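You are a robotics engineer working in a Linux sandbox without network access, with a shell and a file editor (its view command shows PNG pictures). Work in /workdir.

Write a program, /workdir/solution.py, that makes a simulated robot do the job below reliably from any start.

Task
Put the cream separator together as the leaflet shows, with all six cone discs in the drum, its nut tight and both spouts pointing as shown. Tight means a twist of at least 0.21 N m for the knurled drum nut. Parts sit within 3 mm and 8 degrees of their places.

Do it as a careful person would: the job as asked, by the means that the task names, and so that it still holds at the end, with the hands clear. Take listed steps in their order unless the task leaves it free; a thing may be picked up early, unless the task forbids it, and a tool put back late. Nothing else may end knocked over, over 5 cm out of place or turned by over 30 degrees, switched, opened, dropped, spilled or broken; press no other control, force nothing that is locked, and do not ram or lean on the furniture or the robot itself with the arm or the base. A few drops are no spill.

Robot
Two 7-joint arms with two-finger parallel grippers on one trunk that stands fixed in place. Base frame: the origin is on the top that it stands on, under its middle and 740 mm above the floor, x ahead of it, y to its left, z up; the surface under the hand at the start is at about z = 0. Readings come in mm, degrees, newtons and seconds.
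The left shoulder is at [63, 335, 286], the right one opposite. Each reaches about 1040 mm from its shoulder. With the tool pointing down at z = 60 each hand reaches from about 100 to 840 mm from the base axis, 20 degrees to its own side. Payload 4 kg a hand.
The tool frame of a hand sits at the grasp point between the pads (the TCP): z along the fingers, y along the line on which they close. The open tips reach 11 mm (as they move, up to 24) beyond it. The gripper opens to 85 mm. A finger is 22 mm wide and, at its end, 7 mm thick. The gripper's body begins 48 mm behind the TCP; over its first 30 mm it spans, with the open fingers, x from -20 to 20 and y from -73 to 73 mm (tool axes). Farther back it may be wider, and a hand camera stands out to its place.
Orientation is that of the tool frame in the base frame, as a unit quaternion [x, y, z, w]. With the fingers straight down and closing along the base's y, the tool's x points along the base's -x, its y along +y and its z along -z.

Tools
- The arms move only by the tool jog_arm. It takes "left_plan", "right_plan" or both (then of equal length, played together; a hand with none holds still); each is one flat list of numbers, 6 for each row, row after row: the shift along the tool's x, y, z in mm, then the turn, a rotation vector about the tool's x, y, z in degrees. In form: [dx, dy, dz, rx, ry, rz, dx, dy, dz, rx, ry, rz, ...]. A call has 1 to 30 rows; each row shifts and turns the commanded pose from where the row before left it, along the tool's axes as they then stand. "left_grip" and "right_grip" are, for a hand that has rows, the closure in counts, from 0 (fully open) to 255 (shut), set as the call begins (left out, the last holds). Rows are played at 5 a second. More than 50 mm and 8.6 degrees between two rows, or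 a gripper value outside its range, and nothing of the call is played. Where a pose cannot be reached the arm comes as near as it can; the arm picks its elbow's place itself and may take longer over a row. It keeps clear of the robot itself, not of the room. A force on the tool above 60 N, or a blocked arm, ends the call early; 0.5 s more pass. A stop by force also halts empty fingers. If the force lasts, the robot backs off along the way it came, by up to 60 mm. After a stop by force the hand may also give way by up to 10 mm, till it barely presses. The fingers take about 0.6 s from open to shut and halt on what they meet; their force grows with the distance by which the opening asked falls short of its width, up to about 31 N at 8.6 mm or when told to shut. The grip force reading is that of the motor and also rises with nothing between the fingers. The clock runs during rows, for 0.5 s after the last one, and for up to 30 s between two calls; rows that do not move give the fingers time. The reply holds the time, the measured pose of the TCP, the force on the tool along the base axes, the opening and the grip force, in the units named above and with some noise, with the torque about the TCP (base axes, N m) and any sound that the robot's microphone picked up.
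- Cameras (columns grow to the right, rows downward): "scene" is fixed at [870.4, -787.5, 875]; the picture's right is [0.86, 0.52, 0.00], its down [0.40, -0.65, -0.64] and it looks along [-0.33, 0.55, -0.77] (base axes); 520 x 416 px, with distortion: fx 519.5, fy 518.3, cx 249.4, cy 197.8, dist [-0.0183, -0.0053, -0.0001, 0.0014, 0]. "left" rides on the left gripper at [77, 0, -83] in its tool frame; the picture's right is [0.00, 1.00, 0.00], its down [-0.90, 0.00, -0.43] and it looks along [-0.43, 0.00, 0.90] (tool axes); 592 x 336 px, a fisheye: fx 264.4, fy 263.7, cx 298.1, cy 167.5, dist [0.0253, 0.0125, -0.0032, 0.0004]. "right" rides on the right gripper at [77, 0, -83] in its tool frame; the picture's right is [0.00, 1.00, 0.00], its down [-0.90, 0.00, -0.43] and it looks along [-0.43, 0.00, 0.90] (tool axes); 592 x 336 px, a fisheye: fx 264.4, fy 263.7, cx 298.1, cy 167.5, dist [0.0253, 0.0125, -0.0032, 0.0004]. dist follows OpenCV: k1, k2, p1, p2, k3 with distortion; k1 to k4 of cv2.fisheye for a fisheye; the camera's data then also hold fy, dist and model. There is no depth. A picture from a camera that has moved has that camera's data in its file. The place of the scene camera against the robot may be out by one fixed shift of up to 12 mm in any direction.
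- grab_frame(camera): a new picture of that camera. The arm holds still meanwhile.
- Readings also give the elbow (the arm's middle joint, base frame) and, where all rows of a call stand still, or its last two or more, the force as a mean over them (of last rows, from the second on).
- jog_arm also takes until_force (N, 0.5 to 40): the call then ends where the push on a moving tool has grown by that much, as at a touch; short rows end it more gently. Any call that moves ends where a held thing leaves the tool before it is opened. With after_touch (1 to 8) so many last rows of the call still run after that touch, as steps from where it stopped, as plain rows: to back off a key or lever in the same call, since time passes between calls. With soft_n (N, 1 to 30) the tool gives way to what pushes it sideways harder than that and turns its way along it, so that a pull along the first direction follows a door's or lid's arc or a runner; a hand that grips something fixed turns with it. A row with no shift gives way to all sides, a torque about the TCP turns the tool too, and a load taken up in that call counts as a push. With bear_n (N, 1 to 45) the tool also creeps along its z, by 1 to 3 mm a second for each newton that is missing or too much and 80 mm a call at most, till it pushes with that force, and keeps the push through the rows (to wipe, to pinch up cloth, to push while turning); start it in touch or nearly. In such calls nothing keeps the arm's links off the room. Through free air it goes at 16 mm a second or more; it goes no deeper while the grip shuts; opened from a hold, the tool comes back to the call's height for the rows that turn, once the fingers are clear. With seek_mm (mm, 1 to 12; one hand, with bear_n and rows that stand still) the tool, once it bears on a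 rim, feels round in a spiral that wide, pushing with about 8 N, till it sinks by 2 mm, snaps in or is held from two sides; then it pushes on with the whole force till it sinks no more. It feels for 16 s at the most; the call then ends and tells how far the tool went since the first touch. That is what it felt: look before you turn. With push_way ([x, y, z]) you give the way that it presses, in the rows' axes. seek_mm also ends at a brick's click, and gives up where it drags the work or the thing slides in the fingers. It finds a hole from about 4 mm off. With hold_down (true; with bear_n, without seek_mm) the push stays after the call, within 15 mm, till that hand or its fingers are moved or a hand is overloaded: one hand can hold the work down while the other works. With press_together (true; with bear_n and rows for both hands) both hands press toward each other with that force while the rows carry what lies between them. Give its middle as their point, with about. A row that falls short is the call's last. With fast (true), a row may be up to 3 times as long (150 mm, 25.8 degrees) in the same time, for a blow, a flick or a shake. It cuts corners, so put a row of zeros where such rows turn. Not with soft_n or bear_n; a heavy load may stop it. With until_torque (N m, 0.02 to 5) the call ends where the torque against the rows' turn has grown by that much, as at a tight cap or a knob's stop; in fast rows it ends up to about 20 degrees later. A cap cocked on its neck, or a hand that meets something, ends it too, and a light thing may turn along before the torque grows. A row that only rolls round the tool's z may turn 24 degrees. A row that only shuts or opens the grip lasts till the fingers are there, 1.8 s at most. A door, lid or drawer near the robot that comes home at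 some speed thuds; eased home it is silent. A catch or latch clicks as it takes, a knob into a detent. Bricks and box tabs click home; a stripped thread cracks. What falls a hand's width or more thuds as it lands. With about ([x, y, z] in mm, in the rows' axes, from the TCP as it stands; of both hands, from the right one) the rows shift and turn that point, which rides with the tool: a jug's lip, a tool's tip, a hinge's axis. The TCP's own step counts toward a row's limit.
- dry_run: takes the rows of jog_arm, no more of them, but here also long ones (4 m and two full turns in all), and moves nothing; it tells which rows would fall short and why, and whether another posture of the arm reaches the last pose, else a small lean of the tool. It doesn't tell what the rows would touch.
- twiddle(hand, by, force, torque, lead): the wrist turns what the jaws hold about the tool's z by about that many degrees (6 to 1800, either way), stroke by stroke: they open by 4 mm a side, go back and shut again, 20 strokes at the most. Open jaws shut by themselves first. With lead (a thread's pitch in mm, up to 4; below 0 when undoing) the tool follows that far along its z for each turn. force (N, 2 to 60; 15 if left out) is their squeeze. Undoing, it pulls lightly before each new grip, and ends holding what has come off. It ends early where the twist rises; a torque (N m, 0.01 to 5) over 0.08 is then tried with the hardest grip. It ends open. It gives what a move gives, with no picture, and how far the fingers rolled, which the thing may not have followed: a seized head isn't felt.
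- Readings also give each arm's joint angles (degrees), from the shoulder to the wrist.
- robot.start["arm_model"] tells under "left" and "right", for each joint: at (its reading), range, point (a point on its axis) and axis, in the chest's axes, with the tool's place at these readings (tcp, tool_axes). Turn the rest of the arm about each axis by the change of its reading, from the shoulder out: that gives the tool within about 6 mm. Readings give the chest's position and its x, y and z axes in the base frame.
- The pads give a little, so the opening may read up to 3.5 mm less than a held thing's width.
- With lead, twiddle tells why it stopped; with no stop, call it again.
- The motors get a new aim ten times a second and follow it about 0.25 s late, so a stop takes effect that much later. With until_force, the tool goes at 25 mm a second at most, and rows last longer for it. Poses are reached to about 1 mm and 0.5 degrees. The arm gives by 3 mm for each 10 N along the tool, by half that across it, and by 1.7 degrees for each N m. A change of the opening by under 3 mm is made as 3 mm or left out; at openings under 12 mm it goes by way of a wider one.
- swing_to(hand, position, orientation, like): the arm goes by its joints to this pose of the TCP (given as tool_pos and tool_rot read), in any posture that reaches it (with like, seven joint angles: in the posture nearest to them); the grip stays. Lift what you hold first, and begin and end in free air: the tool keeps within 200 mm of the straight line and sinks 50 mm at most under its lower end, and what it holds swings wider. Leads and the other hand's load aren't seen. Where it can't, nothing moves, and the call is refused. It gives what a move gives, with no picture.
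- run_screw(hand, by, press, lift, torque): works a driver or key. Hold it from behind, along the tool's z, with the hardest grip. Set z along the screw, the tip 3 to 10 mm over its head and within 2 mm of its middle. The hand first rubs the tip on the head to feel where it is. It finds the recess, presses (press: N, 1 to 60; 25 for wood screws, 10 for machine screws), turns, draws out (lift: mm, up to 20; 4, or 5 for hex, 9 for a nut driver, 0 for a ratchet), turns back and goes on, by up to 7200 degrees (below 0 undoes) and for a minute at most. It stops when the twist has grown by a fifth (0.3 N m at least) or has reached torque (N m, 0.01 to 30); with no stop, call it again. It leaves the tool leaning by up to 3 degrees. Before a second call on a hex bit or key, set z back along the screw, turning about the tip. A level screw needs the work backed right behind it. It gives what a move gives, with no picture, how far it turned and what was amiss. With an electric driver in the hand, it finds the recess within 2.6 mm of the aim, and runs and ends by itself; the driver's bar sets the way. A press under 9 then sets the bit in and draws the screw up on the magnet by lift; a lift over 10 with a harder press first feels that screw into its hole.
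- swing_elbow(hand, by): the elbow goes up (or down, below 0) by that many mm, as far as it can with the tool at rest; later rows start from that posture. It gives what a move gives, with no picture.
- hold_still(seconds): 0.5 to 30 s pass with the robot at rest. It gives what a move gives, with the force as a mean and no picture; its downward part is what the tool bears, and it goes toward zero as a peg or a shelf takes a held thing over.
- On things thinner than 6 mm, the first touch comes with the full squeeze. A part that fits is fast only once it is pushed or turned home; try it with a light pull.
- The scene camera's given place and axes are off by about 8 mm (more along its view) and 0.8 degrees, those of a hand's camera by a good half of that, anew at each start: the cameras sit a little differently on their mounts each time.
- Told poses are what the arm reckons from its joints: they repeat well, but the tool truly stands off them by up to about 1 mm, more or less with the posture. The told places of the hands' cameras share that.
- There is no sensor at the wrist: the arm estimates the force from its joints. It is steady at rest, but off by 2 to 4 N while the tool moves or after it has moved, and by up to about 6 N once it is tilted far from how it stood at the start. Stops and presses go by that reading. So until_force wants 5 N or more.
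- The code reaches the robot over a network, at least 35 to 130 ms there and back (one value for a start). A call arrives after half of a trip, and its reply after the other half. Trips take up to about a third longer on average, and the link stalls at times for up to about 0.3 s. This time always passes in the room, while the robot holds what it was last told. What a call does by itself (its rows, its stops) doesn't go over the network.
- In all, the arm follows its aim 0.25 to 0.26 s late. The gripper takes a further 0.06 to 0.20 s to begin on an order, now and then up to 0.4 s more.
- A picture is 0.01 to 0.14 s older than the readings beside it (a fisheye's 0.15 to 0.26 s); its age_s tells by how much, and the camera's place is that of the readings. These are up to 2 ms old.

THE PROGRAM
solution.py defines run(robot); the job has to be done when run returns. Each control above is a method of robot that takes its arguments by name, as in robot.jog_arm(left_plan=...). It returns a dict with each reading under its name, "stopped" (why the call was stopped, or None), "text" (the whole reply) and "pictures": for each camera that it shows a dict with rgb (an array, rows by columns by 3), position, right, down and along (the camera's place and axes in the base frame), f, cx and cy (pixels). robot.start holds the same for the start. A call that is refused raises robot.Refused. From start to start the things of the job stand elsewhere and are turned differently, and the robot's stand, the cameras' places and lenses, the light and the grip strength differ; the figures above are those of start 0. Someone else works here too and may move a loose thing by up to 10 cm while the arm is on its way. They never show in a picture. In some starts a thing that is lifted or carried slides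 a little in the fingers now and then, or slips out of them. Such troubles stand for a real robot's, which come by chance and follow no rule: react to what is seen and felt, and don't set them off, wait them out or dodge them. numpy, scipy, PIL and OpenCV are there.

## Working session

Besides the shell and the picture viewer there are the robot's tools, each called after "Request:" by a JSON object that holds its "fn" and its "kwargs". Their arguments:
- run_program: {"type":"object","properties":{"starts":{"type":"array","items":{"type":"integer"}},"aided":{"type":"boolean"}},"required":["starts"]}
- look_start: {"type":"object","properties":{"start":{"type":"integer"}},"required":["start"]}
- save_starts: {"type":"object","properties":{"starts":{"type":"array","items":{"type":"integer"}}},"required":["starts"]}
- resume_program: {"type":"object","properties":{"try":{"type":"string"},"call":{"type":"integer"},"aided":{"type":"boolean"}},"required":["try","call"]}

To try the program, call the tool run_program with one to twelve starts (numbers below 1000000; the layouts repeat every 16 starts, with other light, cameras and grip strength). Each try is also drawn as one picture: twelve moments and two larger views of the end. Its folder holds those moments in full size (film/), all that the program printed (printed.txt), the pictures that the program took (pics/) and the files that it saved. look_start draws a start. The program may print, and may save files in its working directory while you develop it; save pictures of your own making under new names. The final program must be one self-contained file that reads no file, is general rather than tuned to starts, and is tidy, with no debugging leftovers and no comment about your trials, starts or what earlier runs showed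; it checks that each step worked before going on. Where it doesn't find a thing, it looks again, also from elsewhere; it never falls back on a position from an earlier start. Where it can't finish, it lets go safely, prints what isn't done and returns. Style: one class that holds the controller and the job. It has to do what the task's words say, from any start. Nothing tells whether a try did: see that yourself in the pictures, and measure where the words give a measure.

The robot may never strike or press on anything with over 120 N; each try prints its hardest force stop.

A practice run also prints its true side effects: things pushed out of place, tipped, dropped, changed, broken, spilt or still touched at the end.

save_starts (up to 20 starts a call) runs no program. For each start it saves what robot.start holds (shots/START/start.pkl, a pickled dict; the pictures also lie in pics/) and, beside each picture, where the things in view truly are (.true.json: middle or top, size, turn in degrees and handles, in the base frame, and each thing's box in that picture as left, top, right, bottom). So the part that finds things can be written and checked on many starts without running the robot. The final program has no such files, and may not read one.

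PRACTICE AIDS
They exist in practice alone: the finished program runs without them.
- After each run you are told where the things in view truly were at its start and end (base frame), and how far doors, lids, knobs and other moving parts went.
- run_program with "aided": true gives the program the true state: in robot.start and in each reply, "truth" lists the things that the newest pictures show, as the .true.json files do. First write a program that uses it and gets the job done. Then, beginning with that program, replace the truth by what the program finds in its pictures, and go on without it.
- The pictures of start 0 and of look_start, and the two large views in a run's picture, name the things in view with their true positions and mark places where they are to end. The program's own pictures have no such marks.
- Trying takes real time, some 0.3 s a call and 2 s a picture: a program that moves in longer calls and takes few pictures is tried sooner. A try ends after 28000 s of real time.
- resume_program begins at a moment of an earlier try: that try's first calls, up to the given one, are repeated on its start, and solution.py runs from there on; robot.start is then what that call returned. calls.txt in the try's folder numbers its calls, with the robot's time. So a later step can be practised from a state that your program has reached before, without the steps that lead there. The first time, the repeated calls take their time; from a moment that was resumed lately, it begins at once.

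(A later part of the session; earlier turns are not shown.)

```bash
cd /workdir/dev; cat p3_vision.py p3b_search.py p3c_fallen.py
```

```text
# ---------------------------------------------------------------------------------- pictures

def project(view, points):
    local = apply(inverse(view.pose), points)
    k = view.distortion
    if view.fisheye:
        radius = norm(local[..., :2]) + 1e-9
        angle = np.arctan2(radius, local[..., 2])
        scale = angle * np.polyval([*k[::-1], 1], np.minimum(angle, 1.5) ** 2) / radius
    else:
        scale = 1 / np.maximum(local[..., 2], 1)
        squared = np.minimum((local[..., :2] ** 2).sum(-1) * scale ** 2, 1)
        scale = scale * np.polyval([k[4], k[1], k[0], 1], squared)
    return local[..., :2] * scale[..., None] * view.focal + view.centre


def in_picture(view, pixels, margin=3):
    rows, columns = view.image.shape[:2]
    x, y = pixels[..., 0], pixels[..., 1]
    within = (x >= margin) & (y >= margin) & (x < columns - margin) & (y < rows - margin)
    return within & (norm(pixels - view.centre) < 290 - margin)


def sample(image, pixels):
    """The image's values at an array of pixels with two leading dimensions."""
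    return cv2.remap(image, pixels.astype(np.float32), None, cv2.INTER_LINEAR,
                     borderMode=cv2.BORDER_REPLICATE)


def edge_strength(view, pixels, normals):
    """How clear an edge runs across the normals at these pixels: its contrast and 0 to 1."""
    gx, gy = (sample(gradient, pixels) for gradient in view.gradients)
    nx, ny = normals.T.astype(np.float32)[:, :, None, None]
    across = norm(gx * nx + gy * ny)
    excess = np.maximum(across - norm(gx * ny - gy * nx), 0) ** 2
    return across, excess / (excess + 6 ** 2)


def traced(view, shape, pose, others=()):
    """The visible outline: its points, their pixels, and the outline's normals in the picture."""
    points, directions = outline(shape, pose, view.pose[:3, 3], [*others, *view.hand_bodies])
    pixels = project(view, points)
    tangents = project(view, points + directions * 0.5) - pixels
    keep = in_picture(view, pixels)
    return points[keep], pixels[keep], unit(tangents[keep])[:, ::-1] * (1, -1)


def edges_near(view, shape, pose, reach, others=()):
    """For each outline point, the edges within reach pixels to either side of it."""
    points, pixels, normals = traced(view, shape, pose, others)
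    if not len(points):
        return None
    steps = np.arange(-reach - 0.5, reach + 0.6, 0.5)
    contrast, strength = edge_strength(view, pixels[:, None] + steps[:, None] * normals[:, None],
                                       normals)
    left, middle, right = contrast[:, :-2], contrast[:, 1:-1], contrast[:, 2:]
    peak = (middle > left) & (middle >= right)
    offsets = steps[1:-1] + peak * 0.25 * (right - left) / np.maximum(2 * middle - left - right, 1e-6)
    moved = project(view, points[:, None] + 0.1 * np.eye(3)) - pixels[:, None]
    return SimpleNamespace(points=points, offsets=offsets, strength=strength[:, 1:-1] * peak,
                           slope=10 * (moved * normals[:, None]).sum(2))


def motion_rows(edges, frame):
    """How each point's offset follows a small shift along a frame's axes and a turn about them."""
    turning = np.radians(np.cross(edges.points - frame[:3, 3], edges.slope))
    return np.hstack([edges.slope @ frame[:3, :3], turning @ frame[:3, :3]])


def motion(step):
    return shift(step[:3]) @ turn(step[3:6])


def align(rows, edges, reach, spread, wanted):
    """The step that lays the outline on its edges, drawn toward wanted within spread."""
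    offsets = np.vstack([e.offsets for e in edges])
    strength = np.vstack([e.strength for e in edges])
    prior = np.diag(1 / np.square(spread))
    step = np.zeros(rows.shape[1])
    for width in np.geomspace(max(reach / 2, 0.7), 0.7, 8):
        miss = offsets - (rows @ step)[:, None]
        weights = strength * np.exp(-0.5 * (miss / width) ** 2)
        total = weights.sum(1)
        aim = (weights * offsets).sum(1) / (total + 1e-9)
        weighted = rows.T * total / (total + 0.3) / (2 + width) ** 2
        step = np.linalg.solve(weighted @ rows + prior, weighted @ aim + prior @ wanted)
    support = (strength * np.exp(-0.5 * (offsets - (rows @ step)[:, None]) ** 2 / 0.8 ** 2)).max(1)
    return step, support


def refine(views, shape, pose, spread, others=(), reaches=(5, 3, 2), frame=None):
    """The pose that fits the views best, and the share of its outline that lies on edges.

    spread tells how far it is likely to be off: along the frame's x, y, z and about them.
    """
    frame = shift(apply(pose, shape[0].middle)) if frame is None else frame
    within, moved, score = inverse(frame) @ pose, np.zeros(6), 0.0
    for reach in reaches:
        edges = [e for e in (edges_near(v, shape, pose, reach, others) for v in views) if e]
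        if sum(len(e.points) for e in edges) < 15:
            return pose, 0.0
        rows = np.vstack([motion_rows(e, frame @ shift(moved[:3])) for e in edges])
        step, support = align(rows, edges, reach, spread, -moved)
        moved += step
        pose, score = frame @ motion(moved) @ within, support.mean()
    return pose, score


def slide(views, shape, pose, offsets, others=()):
    """How well the outline lies on edges when it is shifted by each of the offsets."""
    total, count = np.zeros(len(offsets)), 0
    for view in views:
        points, _, normals = traced(view, shape, pose, others)
        every = max(1, len(points) // 120)
        points, normals = points[::every], normals[::every]
        if len(points):
            pixels = project(view, points[:, None] + offsets)
            total += (edge_strength(view, pixels, normals)[1] * in_picture(view, pixels)).sum(0)
            count += len(points)
    return total / max(count, 30)


CAMERA_PITCH = 25.5
MOUNT = shift(77, 0, -83) @ turn(-Y * CAMERA_PITCH) @ turn(Z * 90)


def make_view(picture, camera_pose, tool=None, opening=85):
    image = cv2.GaussianBlur(picture['rgb'].astype(np.float32), (0, 0), 0.7)
    return SimpleNamespace(
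        wood=np.median(tones(image[60:190:4, 120:470:4]), axis=(0, 1)),
        image=image, pose=camera_pose, tool=tool, opening=opening,
        gradients=[cv2.Sobel(image, -1, dx, 1 - dx, scale=1 / 8) for dx in (1, 0)],
        focal=np.array([picture['f'], picture['fy']]), centre=np.array([picture['cx'], picture['cy']]),
        distortion=np.array(picture['dist']), fisheye=picture['model'] == 'fisheye',
        hand_bodies=[] if tool is None else fingers(tool, opening) + fingers(tool, opening, KNUCKLE))


def told_pose(picture):
    pose = shift(picture['position'])
    axes = np.array([picture['right'], picture['down'], picture['along']]).T
    pose[:3, :3] = Rotation.from_matrix(axes).as_matrix()
    return pose



def without_hand(view):
    return SimpleNamespace(**{**vars(view), 'hand_bodies': []})


def mount_from_pads(views):
    """The hand camera's mount, roughly: the finger pads are at known places in the tool."""
    offsets = grid((9, 0.75), (9, 0.75), (20, 2))
    scores = sum(slide([without_hand(view)], *pad, offsets @ view.pose[:3, :3].T)
                 for view in views for pad in fingers(view.tool, view.opening))
    return MOUNT @ shift(-offsets[scores.argmax()])


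def calibrate(views, stand, mount):
    """The hand camera's mount and the stand's pose, from views at several wrist angles."""
    spread = (3, 3, 6, 0.35, 0.35, 0.2, 20, 20, 0.3, 0.03, 0.03, 10)
    height = stand[2, 3]
    for reach in (5, 3, 2, 2):
        rows, edges = [], []
        for view in views:
            view.pose = view.tool @ mount
            sights = [(without_hand(view), *pad, 0) for pad in fingers(view.tool, view.opening)]
            for source, shape, pose, loose in [*sights, (view, SHAPES['stand'], stand, 1)]:
                found = edges_near(source, shape, pose, reach)
                if found:
                    edges.append(found)
                    rows.append(np.hstack([-motion_rows(found, view.pose),
                                           loose * motion_rows(found, stand)]))
        off = inverse(mount) @ MOUNT
        wanted = np.r_[off[:3, 3], rotation_vector(off), 0, 0, height - stand[2, 3], 0, 0, 0]
        step, _ = align(np.vstack(rows), edges, reach, spread, wanted)
        mount, stand = mount @ motion(step[:6]), stand @ motion(step[6:])
    return mount, stand

# ---------------------------------------------------------------------------------- searching

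DIRECTIONS = 8
PAINTS = ('red', 'blue', 'yellow', 'black', 'pale')
FLAT, TIPPED = (4, 4, 0.3, 0.03, 0.03, 5), (4, 4, 1.5, 3, 3, 5)
CELL, MAP_CORNER, MAP_SIZE = 2, np.array([130, -760]), (340, 710)


def cells_of(points):
    return tuple(np.clip((points[:, :2] - MAP_CORNER) / CELL + 0.5, 0,
                         np.subtract(MAP_SIZE, 1)).astype(int).T)


def height_map(bodies, margin):
    """The height of the bodies over the table top, each grown sideways by the margin."""
    heights = np.zeros(MAP_SIZE, np.float32)
    for shape, pose in bodies:
        points = apply(pose, skin_of(shape))
        np.maximum.at(heights, cells_of(points), points[:, 2])
    size = 2 * round(margin / CELL) + 1
    return cv2.dilate(heights, cv2.getStructuringElement(cv2.MORPH_ELLIPSE, (size, size)))


def headroom(heights, tool, points):
    """How far the points, which ride with the tool, stay above everything beneath them."""
    points = apply(tool, points)
    return (points[:, 2] - heights[cells_of(points)]).min()


def tones(image):
    """Redness, blueness and brightness on a scale that the exposure only shifts."""
    red, green, blue = np.moveaxis(np.log(image + 8), -1, 0)
    return np.stack([red - green, blue - green, (red + green + blue) / 3], -1)


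def paint_shares(view, colours):
    """How much these colours look like each of the paints, against the wood round them."""
    red, blue, bright = np.moveaxis(tones(colours) - view.wood, -1, 0)
    shares = [np.minimum(red - 0.08, blue + red + 0.05 - 0.15) / 0.15,
              np.minimum(blue - 0.15, -red - 0.1) / 0.1,
              np.minimum((-blue - 0.08) / 0.15, (0.15 - red) / 0.1),
              np.minimum((-bright - 0.45) / 0.4, (0.4 - np.abs(red)) / 0.2),
              np.minimum(blue - 0.04, 0.02 - red) / 0.07 * (bright > -0.1) * (red > -0.2)]
    return np.clip(shares, 0, 1)


def open_pixels(view, bodies):
    """Which pixels show neither the camera's own hand nor one of the bodies."""
    mask = np.ones(view.image.shape[:2], np.uint8)
    for group, margin in ((view.hand_bodies, 11), (bodies, 5)):
        for shape, pose in group:
            for piece in shape:
                pixels = project(view, apply(pose, skin_of([piece])[::3])).astype(np.int32)
                cv2.fillConvexPoly(mask, cv2.convexHull(pixels), 0)
        mask = cv2.erode(mask, np.ones((margin, margin), np.uint8))
    return mask


def layers_of(views, bodies):
    """A function that gives, for a height, maps of the edges and paints that would lie there.

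    The bodies are known already, and are left out.
    """
    xs, ys = (corner + CELL * np.arange(size) for corner, size in zip(MAP_CORNER, MAP_SIZE))
    masks = [open_pixels(view, bodies) for view in views]
    angles = np.arange(DIRECTIONS)[:, None, None] * np.float32(2 * np.pi / DIRECTIONS)

    @functools.cache
    def layer(height):
        total = np.zeros((DIRECTIONS + len(PAINTS), len(xs), len(ys)), np.float32)
        weights = np.full(total.shape[1:], 0.01, np.float32)
        for view, mask in zip(views, masks):
            near = slice(*np.searchsorted(ys, view.pose[1, 3] + np.array([-330, 330])))
            if near.stop - near.start < 3:
                continue
            points = np.stack(np.meshgrid(xs, ys[near], [height], indexing='ij'), -1)[:, :, 0]
            pixels = project(view, points)
            weight = unit(view.pose[:3, 3] - points)[..., 2] ** 4
            weight *= in_picture(view, pixels) * sample(mask, pixels)
            plan = sample(view.image, pixels)
            gx, gy = (cv2.Sobel(plan, -1, 1 - k, k, scale=1 / 8) for k in (1, 0))
            xx, yy, xy = ((a * b).sum(2) for a, b in ((gx, gx), (gy, gy), (gx, gy)))
            across = np.sqrt(np.abs((xx + yy) / 2 + (xx - yy) / 2 * np.cos(angles) + xy * np.sin(angles)))
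            excess = np.maximum(across - np.roll(across, DIRECTIONS // 2, axis=0), 0) ** 2
            edges = [e - cv2.blur(e, (11, 11)) for e in excess / (excess + 8 ** 2)]
            total[:, :, near] += weight * np.concatenate([edges, paint_shares(view, plan)])
            weights[:, near] += weight
        return (total / weights * 100).astype(np.int8)

    return layer


def painted(shape, pose, eye, others=()):
    """Points on a shape's coloured faces that the eye sees, and the numbers of their paints."""
    points, paints = [np.zeros((0, 3))], []
    for piece in shape:
        if piece.paint in PAINTS:
            spots, normals = surface(piece, pose, 150)
            spots = spots[(unit(eye - spots) * normals).sum(1) > 0.3]
            points.append(spots[~hidden(spots, eye, [(shape, pose), *others])][:25])
            paints += [PAINTS.index(piece.paint)] * len(points[-1])
    return np.vstack(points), np.array(paints, int)


def candidates(layer, shape, attitudes, free, count=8):
    """The likeliest poses of a shape in the free cells of the map.

    Each attitude is a pose at the origin and the yaws by which it is tried.
    """
    rows, columns = MAP_SIZE
    best, which, poses = np.full(MAP_SIZE, -1, np.float32), np.zeros(MAP_SIZE, int), []
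    for rest, yaws in attitudes:
        eye = apply(rest, shape[0].middle) + 3000 * Z
        edges, directions = (
            np.vstack([a[::len(a) // 70 + 1] for a in arrays])
            for arrays in zip(*(outline([piece], rest, eye, [(shape, rest)]) for piece in shape)))
        spots, paints = painted(shape, rest, eye)
        for yaw in yaws:
            normals = np.round((bearing(directions.T) + yaw + 90) / 180 * DIRECTIONS).astype(int)
            score = np.zeros(MAP_SIZE, np.float32)
            for points, maps, weight in ((edges, normals % DIRECTIONS, 1),
                                         (spots, paints + DIRECTIONS, 0.2)):
                total = np.zeros(MAP_SIZE, np.int16)
                cells = np.round(apply(turn(Z * yaw), points) / (CELL, CELL, 5)).astype(int)
                for (i, j, level), k in zip(cells, maps):
                    part = layer(5 * level)[k, max(i, 0):rows + min(i, 0), max(j, 0):columns + min(j, 0)]
                    total[max(-i, 0):rows - max(i, 0), max(-j, 0):columns - max(j, 0)] += part
                score += total * np.float32(weight / max(len(points), 1))
            which[score > best] = len(poses)
            best = np.maximum(best, score)
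            poses.append(turn(Z * yaw) @ rest)
    best[~free] = -1
    for _ in range(count):
        row, column = (int(c) for c in np.unravel_index(best.argmax(), MAP_SIZE))
        yield shift(*(MAP_CORNER + (row * CELL, column * CELL)), 0) @ poses[which[row, column]]
        cv2.circle(best, (column, row), 10, -1, -1)


def paint_match(views, shape, pose, others=()):
    """The share of a shape's coloured faces that show their paint in the views."""
    shares = []
    for view in views:
        points, paints = painted(shape, pose, view.pose[:3, 3], [*others, *view.hand_bodies])
        pixels = project(view, points)
        seen = in_picture(view, pixels)
        if seen.any():
            colours = sample(view.image, pixels[None, seen])[0]
            shares += list(paint_shares(view, colours)[paints[seen], np.arange(seen.sum())])
    return np.mean(shares) if shares else 0.0


def own_up(pose):
    """The direction of that axis of a thing which points upward."""
    axis = np.abs(pose[2, :3]).argmax()
    return pose[:3, axis] * np.sign(pose[2, axis])


def resting(kind, pose, floor=0):
    return raised(pose, floor - apply(pose, skin_of(SHAPES[kind]))[:, 2].min())


def attitudes(kind):
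    """The ways in which a thing may stand on the table or on a board, as candidates wants them."""
    level, all_round = np.eye(4), range(0, 360, 6)
    if kind in FIXTURES:
        return [(level, all_round if kind == 'stand' else np.arange(-15, 15.1, 1.5))]
    if kind == 'crank' or 'spout' in kind:
        return [(resting(kind, turn(X * 90 * (kind == 'crank')), floor), all_round) for floor in (0, 10)]
    skin = skin_of(SHAPES[kind])
    foot = np.hypot(*skin[skin[:, 2] < 0.1, :2].T).max()
    tilts = np.degrees(np.arcsin(np.minimum(10 / foot / np.array([2.6, 1.8, 1.25]), 0.55)))
    return [*((resting(kind, level, floor), [0]) for floor in (0, 10)),
            *((resting(kind, turn(Y * tilt)), range(0, 360, 45)) for tilt in tilts)]


def rests(shape, pose, ground):
    """The ways in which a shape can rest about there: as given, level, or over a board's edge."""
    skin = skin_of(shape)
    pivot = apply(pose, skin.mean(0))

    def lowered(attitude):
        return raised(attitude, -headroom(ground, attitude, skin))

    level = lowered(turn(swing(own_up(pose), Z), pivot) @ pose)
    found = [pose] + [level] * bool(np.abs(level - pose).max() > 0.6 or is_tipped(pose))
    points = apply(level, skin)
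    borne = points[:, 2] < ground[cells_of(points)] + 6
    if points[:, 2].min() > 0.5 and not ground[cells_of(points)].all():
        away = unit((pivot - points[borne].mean(0)) * (1, 1, 0))
        for tilt in range(2, 40, 2):
            tipped = lowered(turn(np.cross(Z, away) * tilt, pivot) @ level)
            if apply(tipped, skin)[:, 2].min() < 0.5:
                return [*found, tipped]
    return found


def is_tipped(pose):
    return angle_between(own_up(pose), Z) > 1


def nearest_views(views, pose, count=2):
    return sorted(views, key=lambda view: norm((view.pose - pose)[:2, 3]))[:count]


def other_attitudes(views, kind, guess, others):
    """The three likeliest poses of a thing about where a guess has it, in whatever attitude."""
    shape, offsets = SHAPES[kind], grid((15, 1.5), (15, 1.5), (0, 1))
    middle = skin_of(shape).mean(0)
    poses = [turn(Z * yaw) @ rest for rest, yaws in attitudes(kind) for yaw in yaws]
    poses = [shift((apply(guess, middle) - apply(pose, middle)) * (1, 1, 0)) @ pose for pose in poses]
    poses = sorted(poses, key=lambda pose: norm(rotation_vector(inverse(guess) @ pose)))[:26]
    scores = np.array([slide(nearest_views(views, guess), shape, pose, offsets, others) for pose in poses])
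    return [shift(offsets[scores[k].argmax()]) @ poses[k] for k in np.argsort(-scores.max(1))[:3]]


def best_of(*fits):
    return max(fits, key=lambda fit: fit[1])


def ranked(fits):
    return sorted(fits, key=lambda fit: -fit[1])


def rated(views, shape, pose, spread, others, reaches=(4, 3, 2)):
    """The refined pose, and a score that counts its paints as well as its edges."""
    pose, score = refine(views, shape, pose, spread, others, reaches)
    return pose, score + 0.2 * paint_match(views, shape, pose, others)


def best_fit(views, kind, guesses, ground, others):
    """The pose near one of the guesses in which a thing fits the views best, and its score."""
    shape, fits = SHAPES[kind], []
    for guess in guesses:
        nearest = nearest_views(views, guess)
        for pose in [guess] if kind in FIXTURES else rests(shape, guess, ground):
            tipped = is_tipped(pose)
            pose, score = rated(nearest, shape, pose, TIPPED if tipped else FLAT, others)
            if tipped:
                beneath = ground[cells_of(apply(pose, skin_of(shape) * 1.15))]
                score -= 0.03 if np.ptp(beneath) > 5 else 0.1
            fits.append((pose, score))
    return best_of(*fits)


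def nudged(views, shape, pose, others, offsets, turns=((0, 0, 0),)):
    """The best of the poses that one of the turns about its origin and one of the offsets give."""
    poses = [turn(vector, pose[:3, 3]) @ pose for vector in turns]
    scores = np.array([slide(views, shape, turned, offsets, others) for turned in poses])
    which, where = np.unravel_index(scores.argmax(), scores.shape)
    return shift(offsets[where]) @ poses[which]


def aimed(views, kind, pose, others):
    """A spout's pose, turned about its axis so that its pipe fits best, and how well that shows."""
    body, piece = SHAPES[kind]
    others, near = [([body], pose), *others], grid((1.5, 0.75), (1.5, 0.75), (0, 1))

    def merit(turned):
        return (slide(views, [piece], turned, near, others).max()
                + paint_match(views, [piece], turned, others))

    pose = max((pose @ turn(Z * yaw) for yaw in range(0, 360, 3)), key=merit)
    pose, score = refine(views, [piece], pose, (0.1, 0.1, 0.5, 0.1, 0.1, 3), others, (4, 3, 2), pose)
    share = paint_match(views, [piece], pose, others)
    return pose, score + 0.2 * share if share > 0.18 else share


# ---------------------------------------------------------------------------------- fallen parts

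TILTS_AT_REST = {'crank': (90, -90), 'drum bottom': (0, 30, 108), 'sealing ring': (0, 22),
                 'cone disc': (0, 35, 126, 150, 180), 'drum hood': (0, 90, 126, 180),
                 'drum nut': (0, 90), 'float': (0, 20, 134), 'milk tank': (0, 20, 61, 180),
                 'tap': (85,)}
REVERSIBLE = ('sealing ring', 'drum nut')
ANYHOW = (5, 5, 4, 10, 10, 10)


def main_body(kind):
    """A part's shape without a pipe, if it has one."""
    return SHAPES[kind][:1] if 'spout' in kind else SHAPES[kind]


def middle_of(kind, pose):
    return apply(pose, skin_of(main_body(kind)).mean(0))


def fallen_attitudes(kind):
    """The ways in which a part may lie after a fall, as candidates wants them."""
    spacing = 6 if kind in ('crank', 'drum bottom', 'tap') else 15
    centred = shift(-middle_of(kind, np.eye(4)))
    return [(resting(kind, turn(X * tilt) @ centred, floor), range(0, 360, spacing if tilt % 180 else 360))
            for tilt in TILTS_AT_REST.get(kind, (0, 20, 90, 160, 180)) for floor in (0, 10)]


def all_attitudes(kind):
    """Attitudes of a part whose axis points evenly in all directions."""
    if kind == 'crank':
        return [turn(Z * yaw) @ turn(X * side) for side in (90, -90) for yaw in range(0, 360, 6)]
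    heights = np.linspace(1, -1, 200)[:101 if kind in REVERSIBLE else None]
    return [turn(swing(Z, np.sqrt(1 - z * z) * heading(137.5 * k) + z * Z)) for k, z in enumerate(heights)]


def softened(view):
    gradients = [1.8 * cv2.GaussianBlur(gradient, (0, 0), 1.5) for gradient in view.gradients]
    return SimpleNamespace(**{**vars(view), 'gradients': gradients})


def rough_poses(views, kind, place, extent, supports):
    """For each attitude, where a part fits best near a place when it lies on one of the height maps."""
    shape, views, fits = main_body(kind), [softened(view) for view in views], []
    skin = np.random.default_rng(0).permutation(skin_of(shape))[:250]
    across = grid(*[(extent, 2 if extent < 15 else 3)] * 2, (0, 1))
    for attitude in all_attitudes(kind):
        pose = shift(place * (1, 1, 0)) @ attitude @ shift(-skin.mean(0))
        points = (apply(pose, skin) + across[:, None]).reshape(-1, 3)
        lifts = [(heights[cells_of(points)] - points[:, 2]).reshape(len(across), -1).max(1).round()
                 for heights in supports]
        offsets = np.unique(np.vstack([across + np.outer(lift, Z) for lift in lifts]), axis=0)
        level = Z * np.median(offsets[:, 2])
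        scores = slide(views, shape, shift(level) @ pose, offsets - level)
        fits.append((shift(offsets[scores.argmax()]) @ pose, scores.max()))
    return [pose for pose, _ in ranked(fits)]


def credibility(views, shape, pose, others):
    """From 0, for a pose that the views don't cover or that is a known twin's, to 1."""
    for other, place in others:
        least = 2.3 if place[2, 3] > 100 else 10
        if other is shape and norm((pose - place)[:3, 3]) < least:
            return 0
    shares = [len(traced(view, shape, pose, others)[0]) / len(outline(shape, pose, view.pose[:3, 3])[0])
              for view in views]
    return min(1.7 * np.mean(shares), 1)


def fit_anyhow(views, kind, place, extent, supports, others):
    """The pose near a place, in whatever attitude, in which a part fits the views best, and its score."""
    def fitted(shape, poses, reaches):
        fits = [rated(views, shape, pose, ANYHOW, others, reaches) for pose in poses]
        return ranked((pose, score * credibility(views, shape, pose, others)) for pose, score in fits)

    body = main_body(kind)
    flip = turn(X * 180, Z * skin_of(body)[:, 2].max() / 2)
    fits = fitted(body, rough_poses(views, kind, place, extent, supports)[:24], (6, 4, 3))
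    poses = [pose for pose, _ in fits[:4]]
    fits = fitted(body, poses + [pose @ flip for pose in poses[:2]], (4, 3, 2))
    if 'spout' in kind:
        fits = fitted(SHAPES[kind], [aimed(views[:2], kind, pose, others)[0] for pose, _ in fits], (3, 2))
    pose, score = fits[0]
    return pose @ flip if kind in REVERSIBLE and pose[2, 2] < 0 else pose, score
```

```bash
cd /workdir/dev; cat p4_arm.py; sed -n 1,400p p5_job.py
```

```text
# ---------------------------------------------------------------------------------- the arms

HANDS = ('right', 'left')
SIDE = {'right': -1, 'left': 1}
SHOULDER = {hand: np.array([62, 335 * SIDE[hand], 286.0]) for hand in HANDS}
UPPER_ARM, FOREARM, HAND = 421, 314, 310
FELL_SHORT = ('out of reach', 'would meet', 'was blocked', 'leant on')


def elbow_for(hand, tool):
    """The highest place of the elbow for a tool pose, and the wrist's place."""
    wrist = tool[:3, 3] - HAND * tool[:3, 2]
    span = wrist - SHOULDER[hand]
    length = norm(span)
    along = min((length ** 2 + UPPER_ARM ** 2 - FOREARM ** 2) / (2 * length), UPPER_ARM)
    upward = unit(Z - span * span[2] / length ** 2)
    return (SHOULDER[hand] + along * span / length + np.sqrt(UPPER_ARM ** 2 - along ** 2) * upward,
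            wrist)


def slack(hand, tool):
    """How far the arm stays within its limits at a tool pose, roughly in degrees."""
    elbow, wrist = elbow_for(hand, tool)
    length = norm(wrist - SHOULDER[hand])
    forearm = (wrist - elbow) @ tool[:3, :3]
    bend = angle_between(forearm, Z)
    twist = abs(bearing(forearm)) if tool[2, 2] < -0.75 else 0
    return min((724 - length) / 2, (length - 260) / 2, 113 - bend, bend - 12, 160 - twist,
               (max(wrist[0], abs(wrist[1]) - 100) - 170) / 2)


def strain(hand, tool):
    """How far a hand that leans steeply is turned out of its arm's plane; that lowers the elbow."""
    twist = wrap(bearing(tool[:3, 0]) - outward(hand, elbow_for(hand, tool)[1]))
    return abs(twist) * max(angle_between(tool[:3, 2], -Z) - 30, 0) / 30


def outward(hand, place):
    """The bearing of a place from the shoulder: the yaw at which the wrist is least twisted."""
    return bearing(place - SHOULDER[hand])


def within_reach(hand, tool, limit):
    """The tool's pose, drawn toward the middle of the arm's range by up to limit if it lies beyond."""
    for _ in range(limit // 3):
        if slack(hand, tool) > 0:
            break
        toward = SHOULDER[hand] + 480 * heading(outward(hand, tool[:3, 3])) - tool[:3, 3]
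        tool = shift(3 * unit(toward * (1, 1, 0))) @ tool
    return tool


def straight_way(hand, start, goal, step):
    """Poses from start to goal, one for each row; the wrist turns the way round that it can."""
    def coordinates(tool):
        lean = swing(-Z, tool[:3, 2])
        middle = outward(hand, elbow_for(hand, tool)[1])
        yaw = bearing((turn(-lean) @ tool)[:3, 0])
        return np.r_[tool[:3, 3], lean, middle + wrap(yaw - middle)]

    first = coordinates(start)
    change = coordinates(goal) - first
    turning = norm(change[3:6]) + abs(change[6])
    count = max(1, int(np.ceil(max(norm(change[:3]) / step, turning / 8.2))))
    return [shift(c[:3]) @ turn(c[3:6]) @ pointing_down(c[6])
            for c in first + np.outer(np.arange(1, count + 1) / count, change)]


def rows_along(poses):
    return [np.r_[change[:3, 3], rotation_vector(change)]
            for change in (inverse(a) @ b for a, b in zip(poses, poses[1:]))]


def rolls(angle):
    """Rows that turn the tool about its own axis."""
    count = int(abs(angle) // 20) + 1
    return [np.r_[0, 0, 0, 0, 0, angle / count]] * count


def arm_points(hand, tool):
    """Points along the underside of the upper arm and the forearm."""
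    elbow, wrist = elbow_for(hand, tool)
    return np.vstack([np.linspace(SHOULDER[hand], elbow, 24)[4:], np.linspace(elbow, wrist, 12)]) - 58 * Z


def hand_boxes(opening):
    """Boxes round one half of the hand, its camera and the wrist: two corners and a spacing of points."""
    tip, half = tip_reach(opening), opening / 2
    return [((-11, half, tip - 12), (11, half + 7, tip), 5),
            ((-14, half, tip - 30), (14, half + 15, tip - 12), 9),
            ((-20, half, -48), (20, half + 28, tip - 30), 13),
            ((-20, 0, -78), (20, 50 + 0.27 * opening, -48), 14),
            ((40, 0, -100), (92, 15, -66), 15),
            ((-40, 0, -100), (40, 40, -78), 16), ((-44, 0, -310), (44, 44, -140), 30)]


@functools.lru_cache(32)
def hand_points(opening):
    """Points all over the hand, in the tool's frame."""
    points = np.vstack([
        np.stack(np.meshgrid(*(np.linspace(a, b, int((b - a) / step) + 2) for a, b in zip(low, high))),
                 -1).reshape(-1, 3) for low, high, step in hand_boxes(opening)])
    return np.vstack([points, points * (1, -1, 1)])


def fouls(opening, points):
    """Whether the hand, coming in along its fingers, meets one of these points in the tool's frame."""
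    points = np.c_[points[:, 0], np.abs(points[:, 1]), points[:, 2]]
    return any(((points[:, :2] > low[:2]).all(1) & (points < high).all(1)).any()
               for low, high, _ in hand_boxes(opening))

# ---------------------------------------------------------------------------------- the job

def grip_of(width, tips, leans=(0,), wall=0, slant=0, spacing=15, to_seat=True, awkward=0, swivel=3,
            press=0):
    """A way to grip a part: the width between the fingers, and the height of their tips on it.

    leans: by how much the hand may lean. wall, slant: the radius and slope of a pinched wall.
    spacing: the angle between grasps. to_seat: whether the fingers have room at the seat.
    swivel: by how much a picture may find the part turned between the pads.
    press: by how much the tips may press on the top that the part lies on.
    """
    return SimpleNamespace(**locals())


def rescue_grip(width, height, **more):
    """A grip from any side on a fallen part, at this height on it."""
    return grip_of(width, height, **{'leans': range(-170, 171, 10), 'to_seat': False, **more})


def step_of(kind, seat, entry, *grips, yaw=None, drop=0, proud=0, leeway=2.5):
    """One step of the leaflet.

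    seat: the part's height on the stand. entry: how far above that it meets what guides it.
    yaw: its turn against the stand, if that matters. drop: how far above its seat it is let go.
    proud: how far above its seat it stays till it is screwed down.
    leeway: how far from its seat it may seem to be afterwards.
    """
    return SimpleNamespace(kind=kind, seat=shift(0, 0, seat) @ turn(Z * (yaw or 0)), entry=entry,
                           grips=grips, round=yaw is None, drop=drop, proud=proud, leeway=leeway, way=-Z)


LEANS = (0, 8, -8, 16, -16, 24, -24)
LEAFLET = [
    SimpleNamespace(kind='crank', seat=shift(50, 0, 74.4) @ turn(Y * 90), entry=32,
                    grips=[grip_of(7.9, 21, (28, 22, 34))], round=False, drop=0, proud=0, leeway=2.5, way=-X),
    step_of('drum bottom', 111.7, 12, grip_of(16, 57, LEANS)),
    step_of('sealing ring', 127.7, 68, grip_of(56, -8, spacing=30), grip_of(56, -4, awkward=8),
            grip_of(56, -0.5, awkward=16, press=2.5), drop=9.5),
    *(step_of('cone disc', 132 + 4.55 * k, 63 - 4.55 * k, grip_of(48, -3),
              grip_of(48, -1, awkward=16, press=3), drop=max(5 - 4 * k, 1.5), leeway=4) for k in range(6)),
    step_of('drum hood', 131.7, 63, grip_of(58.2, 10, LEANS[:5])),
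    step_of('drum nut', 181, 14, grip_of(28.2, 2, (0, 11, -11, 22, -22, 33, -33), spacing=5), proud=8.1),
    step_of('skim milk spout', 99.6, 95, grip_of(79.4, 62.5),
            grip_of(8.9, 54, LEANS, wall=39.2, to_seat=False), yaw=230),
    step_of('cream spout', 161.6, 33, grip_of(8.9, 29, LEANS[:5], wall=39.2),
            grip_of(79.4, 36.5, awkward=8), yaw=310),
    step_of('float chamber', 197.6, 6, grip_of(8.9, 24, LEANS, wall=39.2), grip_of(79.4, 36.5, awkward=8)),
    step_of('float', 209.3, 31, grip_of(11.4, 15, LEANS)),
    step_of('milk tank', 233.6, 6, grip_of(5.5, 60, LEANS[:5], wall=69.4, slant=6.3)),
    step_of('tap', 245.3, 18, grip_of(21.6, 77, LEANS, swivel=0.1)),
]
BY_THE_SKIRT = rescue_grip(5, 3.5, wall=41.6)
RESCUE_GRIPS = {
    'drum bottom': [rescue_grip(16, 50)], 'cone disc': [rescue_grip(48, 0.9)],
    'drum hood': [rescue_grip(58.2, 14)], 'drum nut': [rescue_grip(28.2, 6)],
    'skim milk spout': [rescue_grip(8.9, 61, wall=39.2), rescue_grip(5, 7, wall=41.6), BY_THE_SKIRT],
    'cream spout': [rescue_grip(8.9, 35, wall=39.2), BY_THE_SKIRT],
    'float chamber': [rescue_grip(8.9, 35, wall=39.2), BY_THE_SKIRT],
    'float': [rescue_grip(11.4, 21), rescue_grip(44, 6.5)],
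    'milk tank': [rescue_grip(5.5, 75, wall=71.1, slant=6.3), BY_THE_SKIRT],
    'tap': [rescue_grip(21.6, 84),
            rescue_grip(21.6, 84, leans=range(-40, 41, 5), to_seat=True, swivel=0.1)],
}
LOOSE_PARTS = ('skim milk spout', 'cream spout', 'milk tank', 'float chamber', 'crank', 'float',
               'drum hood', 'drum bottom', 'drum nut')
TOURS = [[*(('left', 610, y, 0) for y in (80, 250, 420)),
          *(('right', 610, y, 0) for y in (-600, -430, -260, -90))],
         [('right', 500, -200, -90), ('right', 500, -330, 90), ('right', 500, -520, 90),
          ('left', 500, 150, 90), ('left', 500, 330, -90)]]
PARKED = {hand: shift(470, SIDE[hand] * 450, 300) @ pointing_down(0) for hand in HANDS}
PARKED_JOINTS = {hand: [-16 * SIDE[hand], 22, 0, 80, 0, 78, -16 * SIDE[hand]] for hand in HANDS}
DOUBTFUL, SURE, CLEAR = 0.3, 0.46, 0.6
NUT_PITCH, NUT_STROKE, NUT_TORQUE = 1.5, 260, 0.3
NO_WAY = -100
DRAG = 60
SECOND_AIMS = np.array([(0, 0), (0, 0), (1.3, 0), (-1.3, 0), (0, 1.1), (0, -1.1)])


def crank_grasp(lean):
    """The tool's pose in the crank's frame for a pinch of its arm, close to the hub."""
    lying = shift(0, 0, 20.9) @ turn(Z * 180) @ turn(X * 90)
    corner = shift(-23.5, 0, -5) @ pointing_down(0) @ turn(-Y * lean)
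    return lying @ corner @ shift(-11, 0, -tip_reach(7.9))


def grasps(step):
    """The ways to hold a part that stands: each a grip, the tool's pose and the direction from
    which the hand comes, both in the part's frame, and how awkward it is."""
    for grip in step.grips:
        behind = shift(0, 0, -tip_reach(grip.width))
        for lean in grip.leans:
            if step.kind == 'crank':
                yield grip, crank_grasp(lean), Y, abs(lean - grip.leans[0])
                continue
            aside = np.sign(lean) * min(abs(lean) / 3, 4)
            tips = grip.tips + (11 - abs(aside)) * np.sin(np.radians(abs(lean)))
            for side, spin in itertools.product((-1, 1) if grip.wall else (0,), range(-165, 195, grip.spacing)):
                pipe_hidden, pipe_in_the_way = abs(spin) > 105, side and abs(spin + 90 * side) < 40
                if step.round or not (pipe_hidden or pipe_in_the_way):
                    place = turn(Z * spin) @ shift(0, side * grip.wall, tips) @ turn(-X * side * grip.slant)
                    grasp = place @ pointing_down(0) @ turn(Y * lean) @ shift(aside, 0, 0) @ behind
                    yield grip, grasp, Z, abs(lean) + grip.awkward


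def rescue_grasps(kind, pose):
    """The ways to hold a fallen part, from whose lean it can be stood up or nearly so."""
    if kind == 'crank':
        mirror, grip = np.diag([1, -1, 1, 1]), rescue_grip(7.9, 21)
        for lean in (36, 28):
            grasp = mirror @ crank_grasp(lean) @ mirror
            yield grip, grasp, -grasp[:3, 2], 66 - lean
    skin, spins = skin_of(SHAPES[kind])[::3], [turn(Z * spin) for spin in range(0, 360, 15)]
    for grip in RESCUE_GRIPS.get(kind, ()):
        for side, lean in itertools.product((-1, 1) if grip.wall else (0,), grip.leans):
            place = shift(0, side * grip.wall, grip.tips) @ turn(-X * side * grip.slant)
            place = place @ pointing_down(0) @ turn(Y * lean)
            left_over = 1.5 * max(lean - 65, -40 - lean, 0)
            for spin, aside, depth in itertools.product(spins, (-8, -4, 0, 4, 8), (3, 7)):
                grasp = spin @ place @ shift(aside, 0, depth - tip_reach(grip.width))
                _, closing, along = (pose @ grasp)[2, :3]
                if along < -0.2 and abs(closing) < 0.3:
                    points = apply(inverse(grasp), skin)
                    if not any(fouls(min(grip.width + play, 85.3), points) for play in (3, 9, 18)):
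                        awkward = 30 + left_over + abs(lean) / 8 + abs(aside) - depth + 10 * abs(closing)
                        yield grip, grasp, -grasp[:3, 2], awkward


def ways_to_leave(load):
    """Attitudes in which a held part can be left on the table, and whether it is meant to lie so.

    Where the hand can't lean far enough for that, the part is left to topple the rest of the way.
    One that would topple onto a finger inside it is laid on its side.
    """
    axis, ideal = inverse(load.held)[:3, 1], 85 * (load.kind == 'tap')
    axis, base = (Z, turn(X * 90)) if load.kind == 'crank' else (unit(axis * (1, 1, 0)), np.eye(4))
    hooked = load.grip.wall and load.held[2, 2] > 0
    for rest in (84, 96, 108) if hooked else range(0, 170, 12):
        for angle in {ideal - rest, rest - ideal}:
            pose = resting(load.kind, base @ turn(axis * angle))
            if (pose @ inverse(load.held))[2, 2] < -0.2:
                yield pose, not rest


def misfit(step, pose):
    """How far a part, in the stand's frame, is from its seat in mm; 1.6 degrees count as one."""
    skin, off = skin_of(SHAPES[step.kind]), inverse(step.seat) @ pose
    middle = (skin.min(0) + skin.max(0)) / 2
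    angle = tilt_of(off) if step.round else norm(rotation_vector(off))
    return max(norm(apply(off, middle) - middle), angle / 1.6)


class Assembler:
    """Drives both arms and puts the separator together."""

    def __init__(self, robot):
        self.robot, self.state = robot, robot.start
        self.mount = dict.fromkeys(HANDS, MOUNT)
        self.hand = 'left'
        self.stand = None
        self.things = []
        self.fitted = []
        self.load = None
        self.released = None
        self.lost = None
        self.tried = []

    # ------------------------------------------------------------------ what is known

    def tool(self, hand=None):
        hand = hand or self.hand
        pose = shift(self.state[f'{hand}_tool_pos'])
        pose[:3, :3] = Rotation.from_quat(self.state[f'{hand}_tool_rot']).as_matrix()
        return pose

    def opening(self):
        return self.state[f'{self.hand}_opening']

    def sag(self):
        """How far the elbow is below its highest place."""
        return elbow_for(self.hand, self.tool())[0][2] - self.state[f'{self.hand}_elbow'][2]

    def holds(self, grip):
        return max(grip.width - 5, 1.2) < self.opening() < grip.width + (4.5 if grip.wall else 2.5)

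    def known(self, kind):
        return next((thing for thing in self.things if thing.kind == kind), None)

    def remember(self, kind, pose):
        self.things.append(SimpleNamespace(kind=kind, pose=pose, fallen=False))

    def forget(self, thing):
        self.things = [other for other in self.things if other is not thing]

    def lose(self, pose, release=None):
        """Notes about where the current part was lost, and how it would be held on its seat."""
        self.lost, self.released = SimpleNamespace(place=pose[:3, 3], release=release), None

    def machine(self):
        """The stand and the parts that are on it, as bodies."""
        if self.stand is None:
            return []
        return [(SHAPES['stand'], self.stand),
                *((SHAPES[step.kind], self.stand @ step.seat) for step in self.fitted)]

    def bodies(self, but=None, without=()):
        return self.machine() + [(SHAPES[thing.kind], thing.pose) for thing in self.things
                                 if thing is not but and thing.kind not in without]

    def ground(self):
        """The height map of the flat tops that a part can stand on."""
        tops = [(SHAPES[thing.kind], thing.pose) for thing in self.things if thing.kind in BOARDS]
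        tops += [(shape[:1], pose) for shape, pose in self.machine()[:1]]
        return cv2.morphologyEx(height_map(tops, 0), cv2.MORPH_CLOSE, np.ones((3, 3)))

    def heap(self):
        """The height map of all that a fallen part can lie on."""
        return height_map(self.bodies(without=['leaflet']), 0)

    # ------------------------------------------------------------------ moving

    def play(self, rows, opening=None, **options):
        """Plays the rows; tells whether they ran to their end."""
        if opening is not None:
            options[f'{self.hand}_grip'] = int(np.clip(round((85.3 - opening) / 0.3345), 0, 255))
        for first in range(0, len(rows), 30):
            options[f'{self.hand}_plan'] = np.ravel(rows[first:first + 30]).tolist()
            self.state = self.robot.jog_arm(**options)
            if self.state['stopped'] or any(words in self.state['text'] for words in FELL_SHORT):
                return False
        return True

    def move(self, *goals, step=45, rest=0, **options):
        poses = [self.tool()]
        for goal in goals:
            poses += straight_way(self.hand, poses[-1], goal, step)
        return self.play(rows_along(poses) + [np.zeros(6)] * rest, **options)

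    def settle(self, goal):
        for _ in range(2):
            change = inverse(self.tool()) @ goal
            if norm(change[:3, 3]) < 0.7 and norm(rotation_vector(change)) < 0.6:
                break
            self.move(goal, step=20, rest=1)

    def push(self, goal, way, force):
        """Goes toward the goal till something resists; tells how far it stays short."""
        self.move(goal, step=5, until_force=force)
        return (goal - self.tool())[:3, 3] @ way

    def bear_down(self, force, rows, **options):
        return self.play(rows, bear_n=force, push_way=(-Z @ self.tool()[:3, :3]).tolist(), **options)

    def set_fingers(self, opening):
        self.play([np.zeros(6)], opening)

    def travel(self, goal, opening=None):
        """Takes the tool and its load to the goal, over everything on the way."""
        points = hand_points(self.opening())
        if opening is not None:
            points = np.vstack([points, hand_points(opening)])
        if self.load:
            points = np.vstack([points, apply(self.load.held, skin_of(SHAPES[self.load.kind])[::5])])
        start = self.tool()
        heights = height_map(self.bodies(), 16)
        way = [start, *straight_way(self.hand, start, goal, 44)]
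        needed = np.array([pose[2, 3] + 22 - headroom(heights, pose, points) for pose in way])
        needed = np.maximum(needed, np.maximum(np.r_[needed[1:], 0], np.r_[0, needed[:-1]]))
        needed = np.maximum(needed, [pose[2, 3] for pose in way])
        levels = np.minimum(np.maximum.accumulate(needed), np.maximum.accumulate(needed[::-1])[::-1])
        way = [within_reach(self.hand, raised(pose, level - pose[2, 3]), 12) for pose, level in zip(way, levels)]
        way = way[int(levels[0] < start[2, 3] + 1):] + [goal] * int(np.abs(way[-1] - goal).max() > 0.01)
        if not self.move(*way, step=49, rest=1, opening=opening):
            raise RuntimeError(f'the {self.hand} arm was stopped on its way')
        if self.sag() > 35:
            self.state = self.robot.swing_elbow(hand=self.hand, by=self.sag())

    def park(self):
        if SIDE[self.hand] * self.tool()[1, 3] < 400 or self.tool()[2, 3] < 280:
            self.travel(PARKED[self.hand])

    def unfold(self):
        """Swings the arm to its parking place, into the elbow-up posture that all plans assume."""
        pose = PARKED[self.hand]
        self.state = self.robot.swing_to(
            hand=self.hand, position=pose[:3, 3].tolist(), like=PARKED_JOINTS[self.hand],
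            orientation=Rotation.from_matrix(pose[:3, :3]).as_quat().tolist())

    def use(self, hand):
        """Makes this the working hand, in a good posture and with the other one out of its way."""
        if hand != self.hand:
            self.park()
            self.hand = hand
        if self.sag() > 35 or self.state[f'{hand}_joint angles'][5] < 0:
            self.park()
            self.unfold()

    # ------------------------------------------------------------------ seeing

    def look(self):
        picture = self.robot.grab_frame(camera=self.hand)['pictures'][self.hand]
        tool = told_pose(picture) @ inverse(MOUNT)
        tool[:3, 3] = self.tool()[:3, 3]
        view = make_view(picture, tool @ self.mount[self.hand], tool, self.opening())
        view.hand = self.hand
        return view

    def view_from(self, hand, tool):
        """A view from about this pose: higher or nearer where the things or the reach ask for it."""
        self.use(hand)
        heights, points = height_map(self.bodies(), 20), hand_points(85)
        for _ in range(30):
            tool = raised(tool, max(25 - headroom(heights, tool, points), 0))
            if slack(hand, tool) > 0:
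                self.travel(tool, 85.3)
                break
            tool = within_reach(hand, tool, 12)
        return self.look()

    def tour(self, stations):
        return [self.view_from(hand, shift(x, y, 300) @ pointing_down(yaw)) for hand, x, y, yaw in stations]

    def sightings(self, views, kind):
        """Where the views may show a thing, with the scores, the likeliest first."""
        free = np.ones(MAP_SIZE, bool)
        if kind not in FIXTURES:
            taken = height_map(self.bodies(without=['leaflet']), 6)
            free = cv2.morphologyEx(taken, cv2.MORPH_CLOSE, np.ones((9, 9))) <= 12
            free &= height_map([(SHAPES['leaflet'], self.known('leaflet').pose)], 14) == 0
        free[:60] = False
        ground, others, fits = self.ground(), self.bodies(without=BOARDS), []
        for guess in candidates(layers_of(views, others), SHAPES[kind], attitudes(kind), free):
            guesses = [guess] if kind in FIXTURES else other_attitudes(views, kind, guess, others)
            fits.append(best_fit(views, kind, guesses, ground, others))
            if fits[-1][1] > CLEAR:
                break
        return ranked(fits)

    def views_round(self, place, height, turns, aside=0):
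        """Views of a place from this height, at several turns of the wrist."""
        over = shift(*place[:2], height)
        hand = max(HANDS, key=lambda hand: min(slack(hand, over @ pointing_down(0)), 10)
                   + SIDE[hand] * (place[1] - self.stand[1, 3]) / 100)
        return [self.view_from(hand, over @ pointing_down(outward(hand, place) + turned) @ shift(aside, 0, 0))
                for turned in turns]

    def spot(self, views, kind):
        """The pose of a thing if the views show it; doubtful sightings get a closer look."""
        for pose, score in self.sightings(views, kind):
            if DOUBTFUL < score < 0.55 and kind not in FIXTURES:
                closer, others = self.views_round(pose[:3, 3], 150, (-45, 45)), self.bodies(without=BOARDS)
                guesses = [pose, *other_attitudes(closer, kind, pose, others)]
                pose, score = best_fit(closer, kind, guesses, self.ground(), others)
            if score > SURE:
                return pose
        return None

    def search(self, views, kind):
        """Looks for a thing that stands: in the views, then in new ones from all over."""
        for views in itertools.chain([views], map(self.tour, TOURS)):
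            pose = self.spot(views, kind)
            if pose is not None:
                return pose
        raise LookupError(f'the {kind} is nowhere to be seen')

    def leads(self, views, kind):
        """Where the views may show a fallen part, with the scores, the likeliest first."""
        others, supports, fits = self.bodies(without=BOARDS), [self.ground(), self.heap()], []
        covers, free = [(SHAPES['stand'][1:], self.stand), *others[1:]], np.ones(MAP_SIZE, bool)
        free[:50] = free[-20:] = False
        for guess in candidates(layers_of(views, covers), main_body(kind), fallen_attitudes(kind), free, 6):
            nearest = nearest_views(views, guess, 3)
            fits.append(fit_anyhow(nearest, kind, middle_of(kind, guess), 18, supports, others))
            if fits[-1][1] > CLEAR:
                break
        return ranked(fits)

    def examine(self, kind, place, extent, support):
        """Fits a part, in whatever attitude, to three close views of a place."""
        views, others = self.views_round(place, place[2] + 130, (-90, 0, 90)), self.bodies(without=BOARDS)
        pose, score = fit_anyhow(views, kind, place, extent, [support, self.heap()], others)
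        level = rests(SHAPES[kind], pose, self.ground())[:2][-1]
        if gap(SHAPES[kind], pose, level) < 3:
            pose = refine(views, SHAPES[kind], level, FLAT, others, (3, 2))[0]
        return pose, score

    def likely_spots(self, step, place):
        """Where a lost part may be: on the machine, round the place of its loss, then all over."""
        seat = raised(self.stand @ step.seat, step.proud)
        level = apply(seat, skin_of(SHAPES[step.kind]))[:, 2].min()
        on_machine = middle_of(step.kind, seat), 36, np.full(MAP_SIZE, level)
        over_machine = norm((place - seat[:3, 3])[:2]) < 60
        if over_machine:
            yield on_machine
        for stations in (None, *TOURS):
            views = self.tour(stations) if stations else self.views_round(place, 250, (-120, 0, 120), 50)
            for pose, score in self.leads(views, step.kind)[:3]:
                if score > DOUBTFUL:
                    yield middle_of(step.kind, pose), 10, self.ground()
            if not (stations or over_machine):
```

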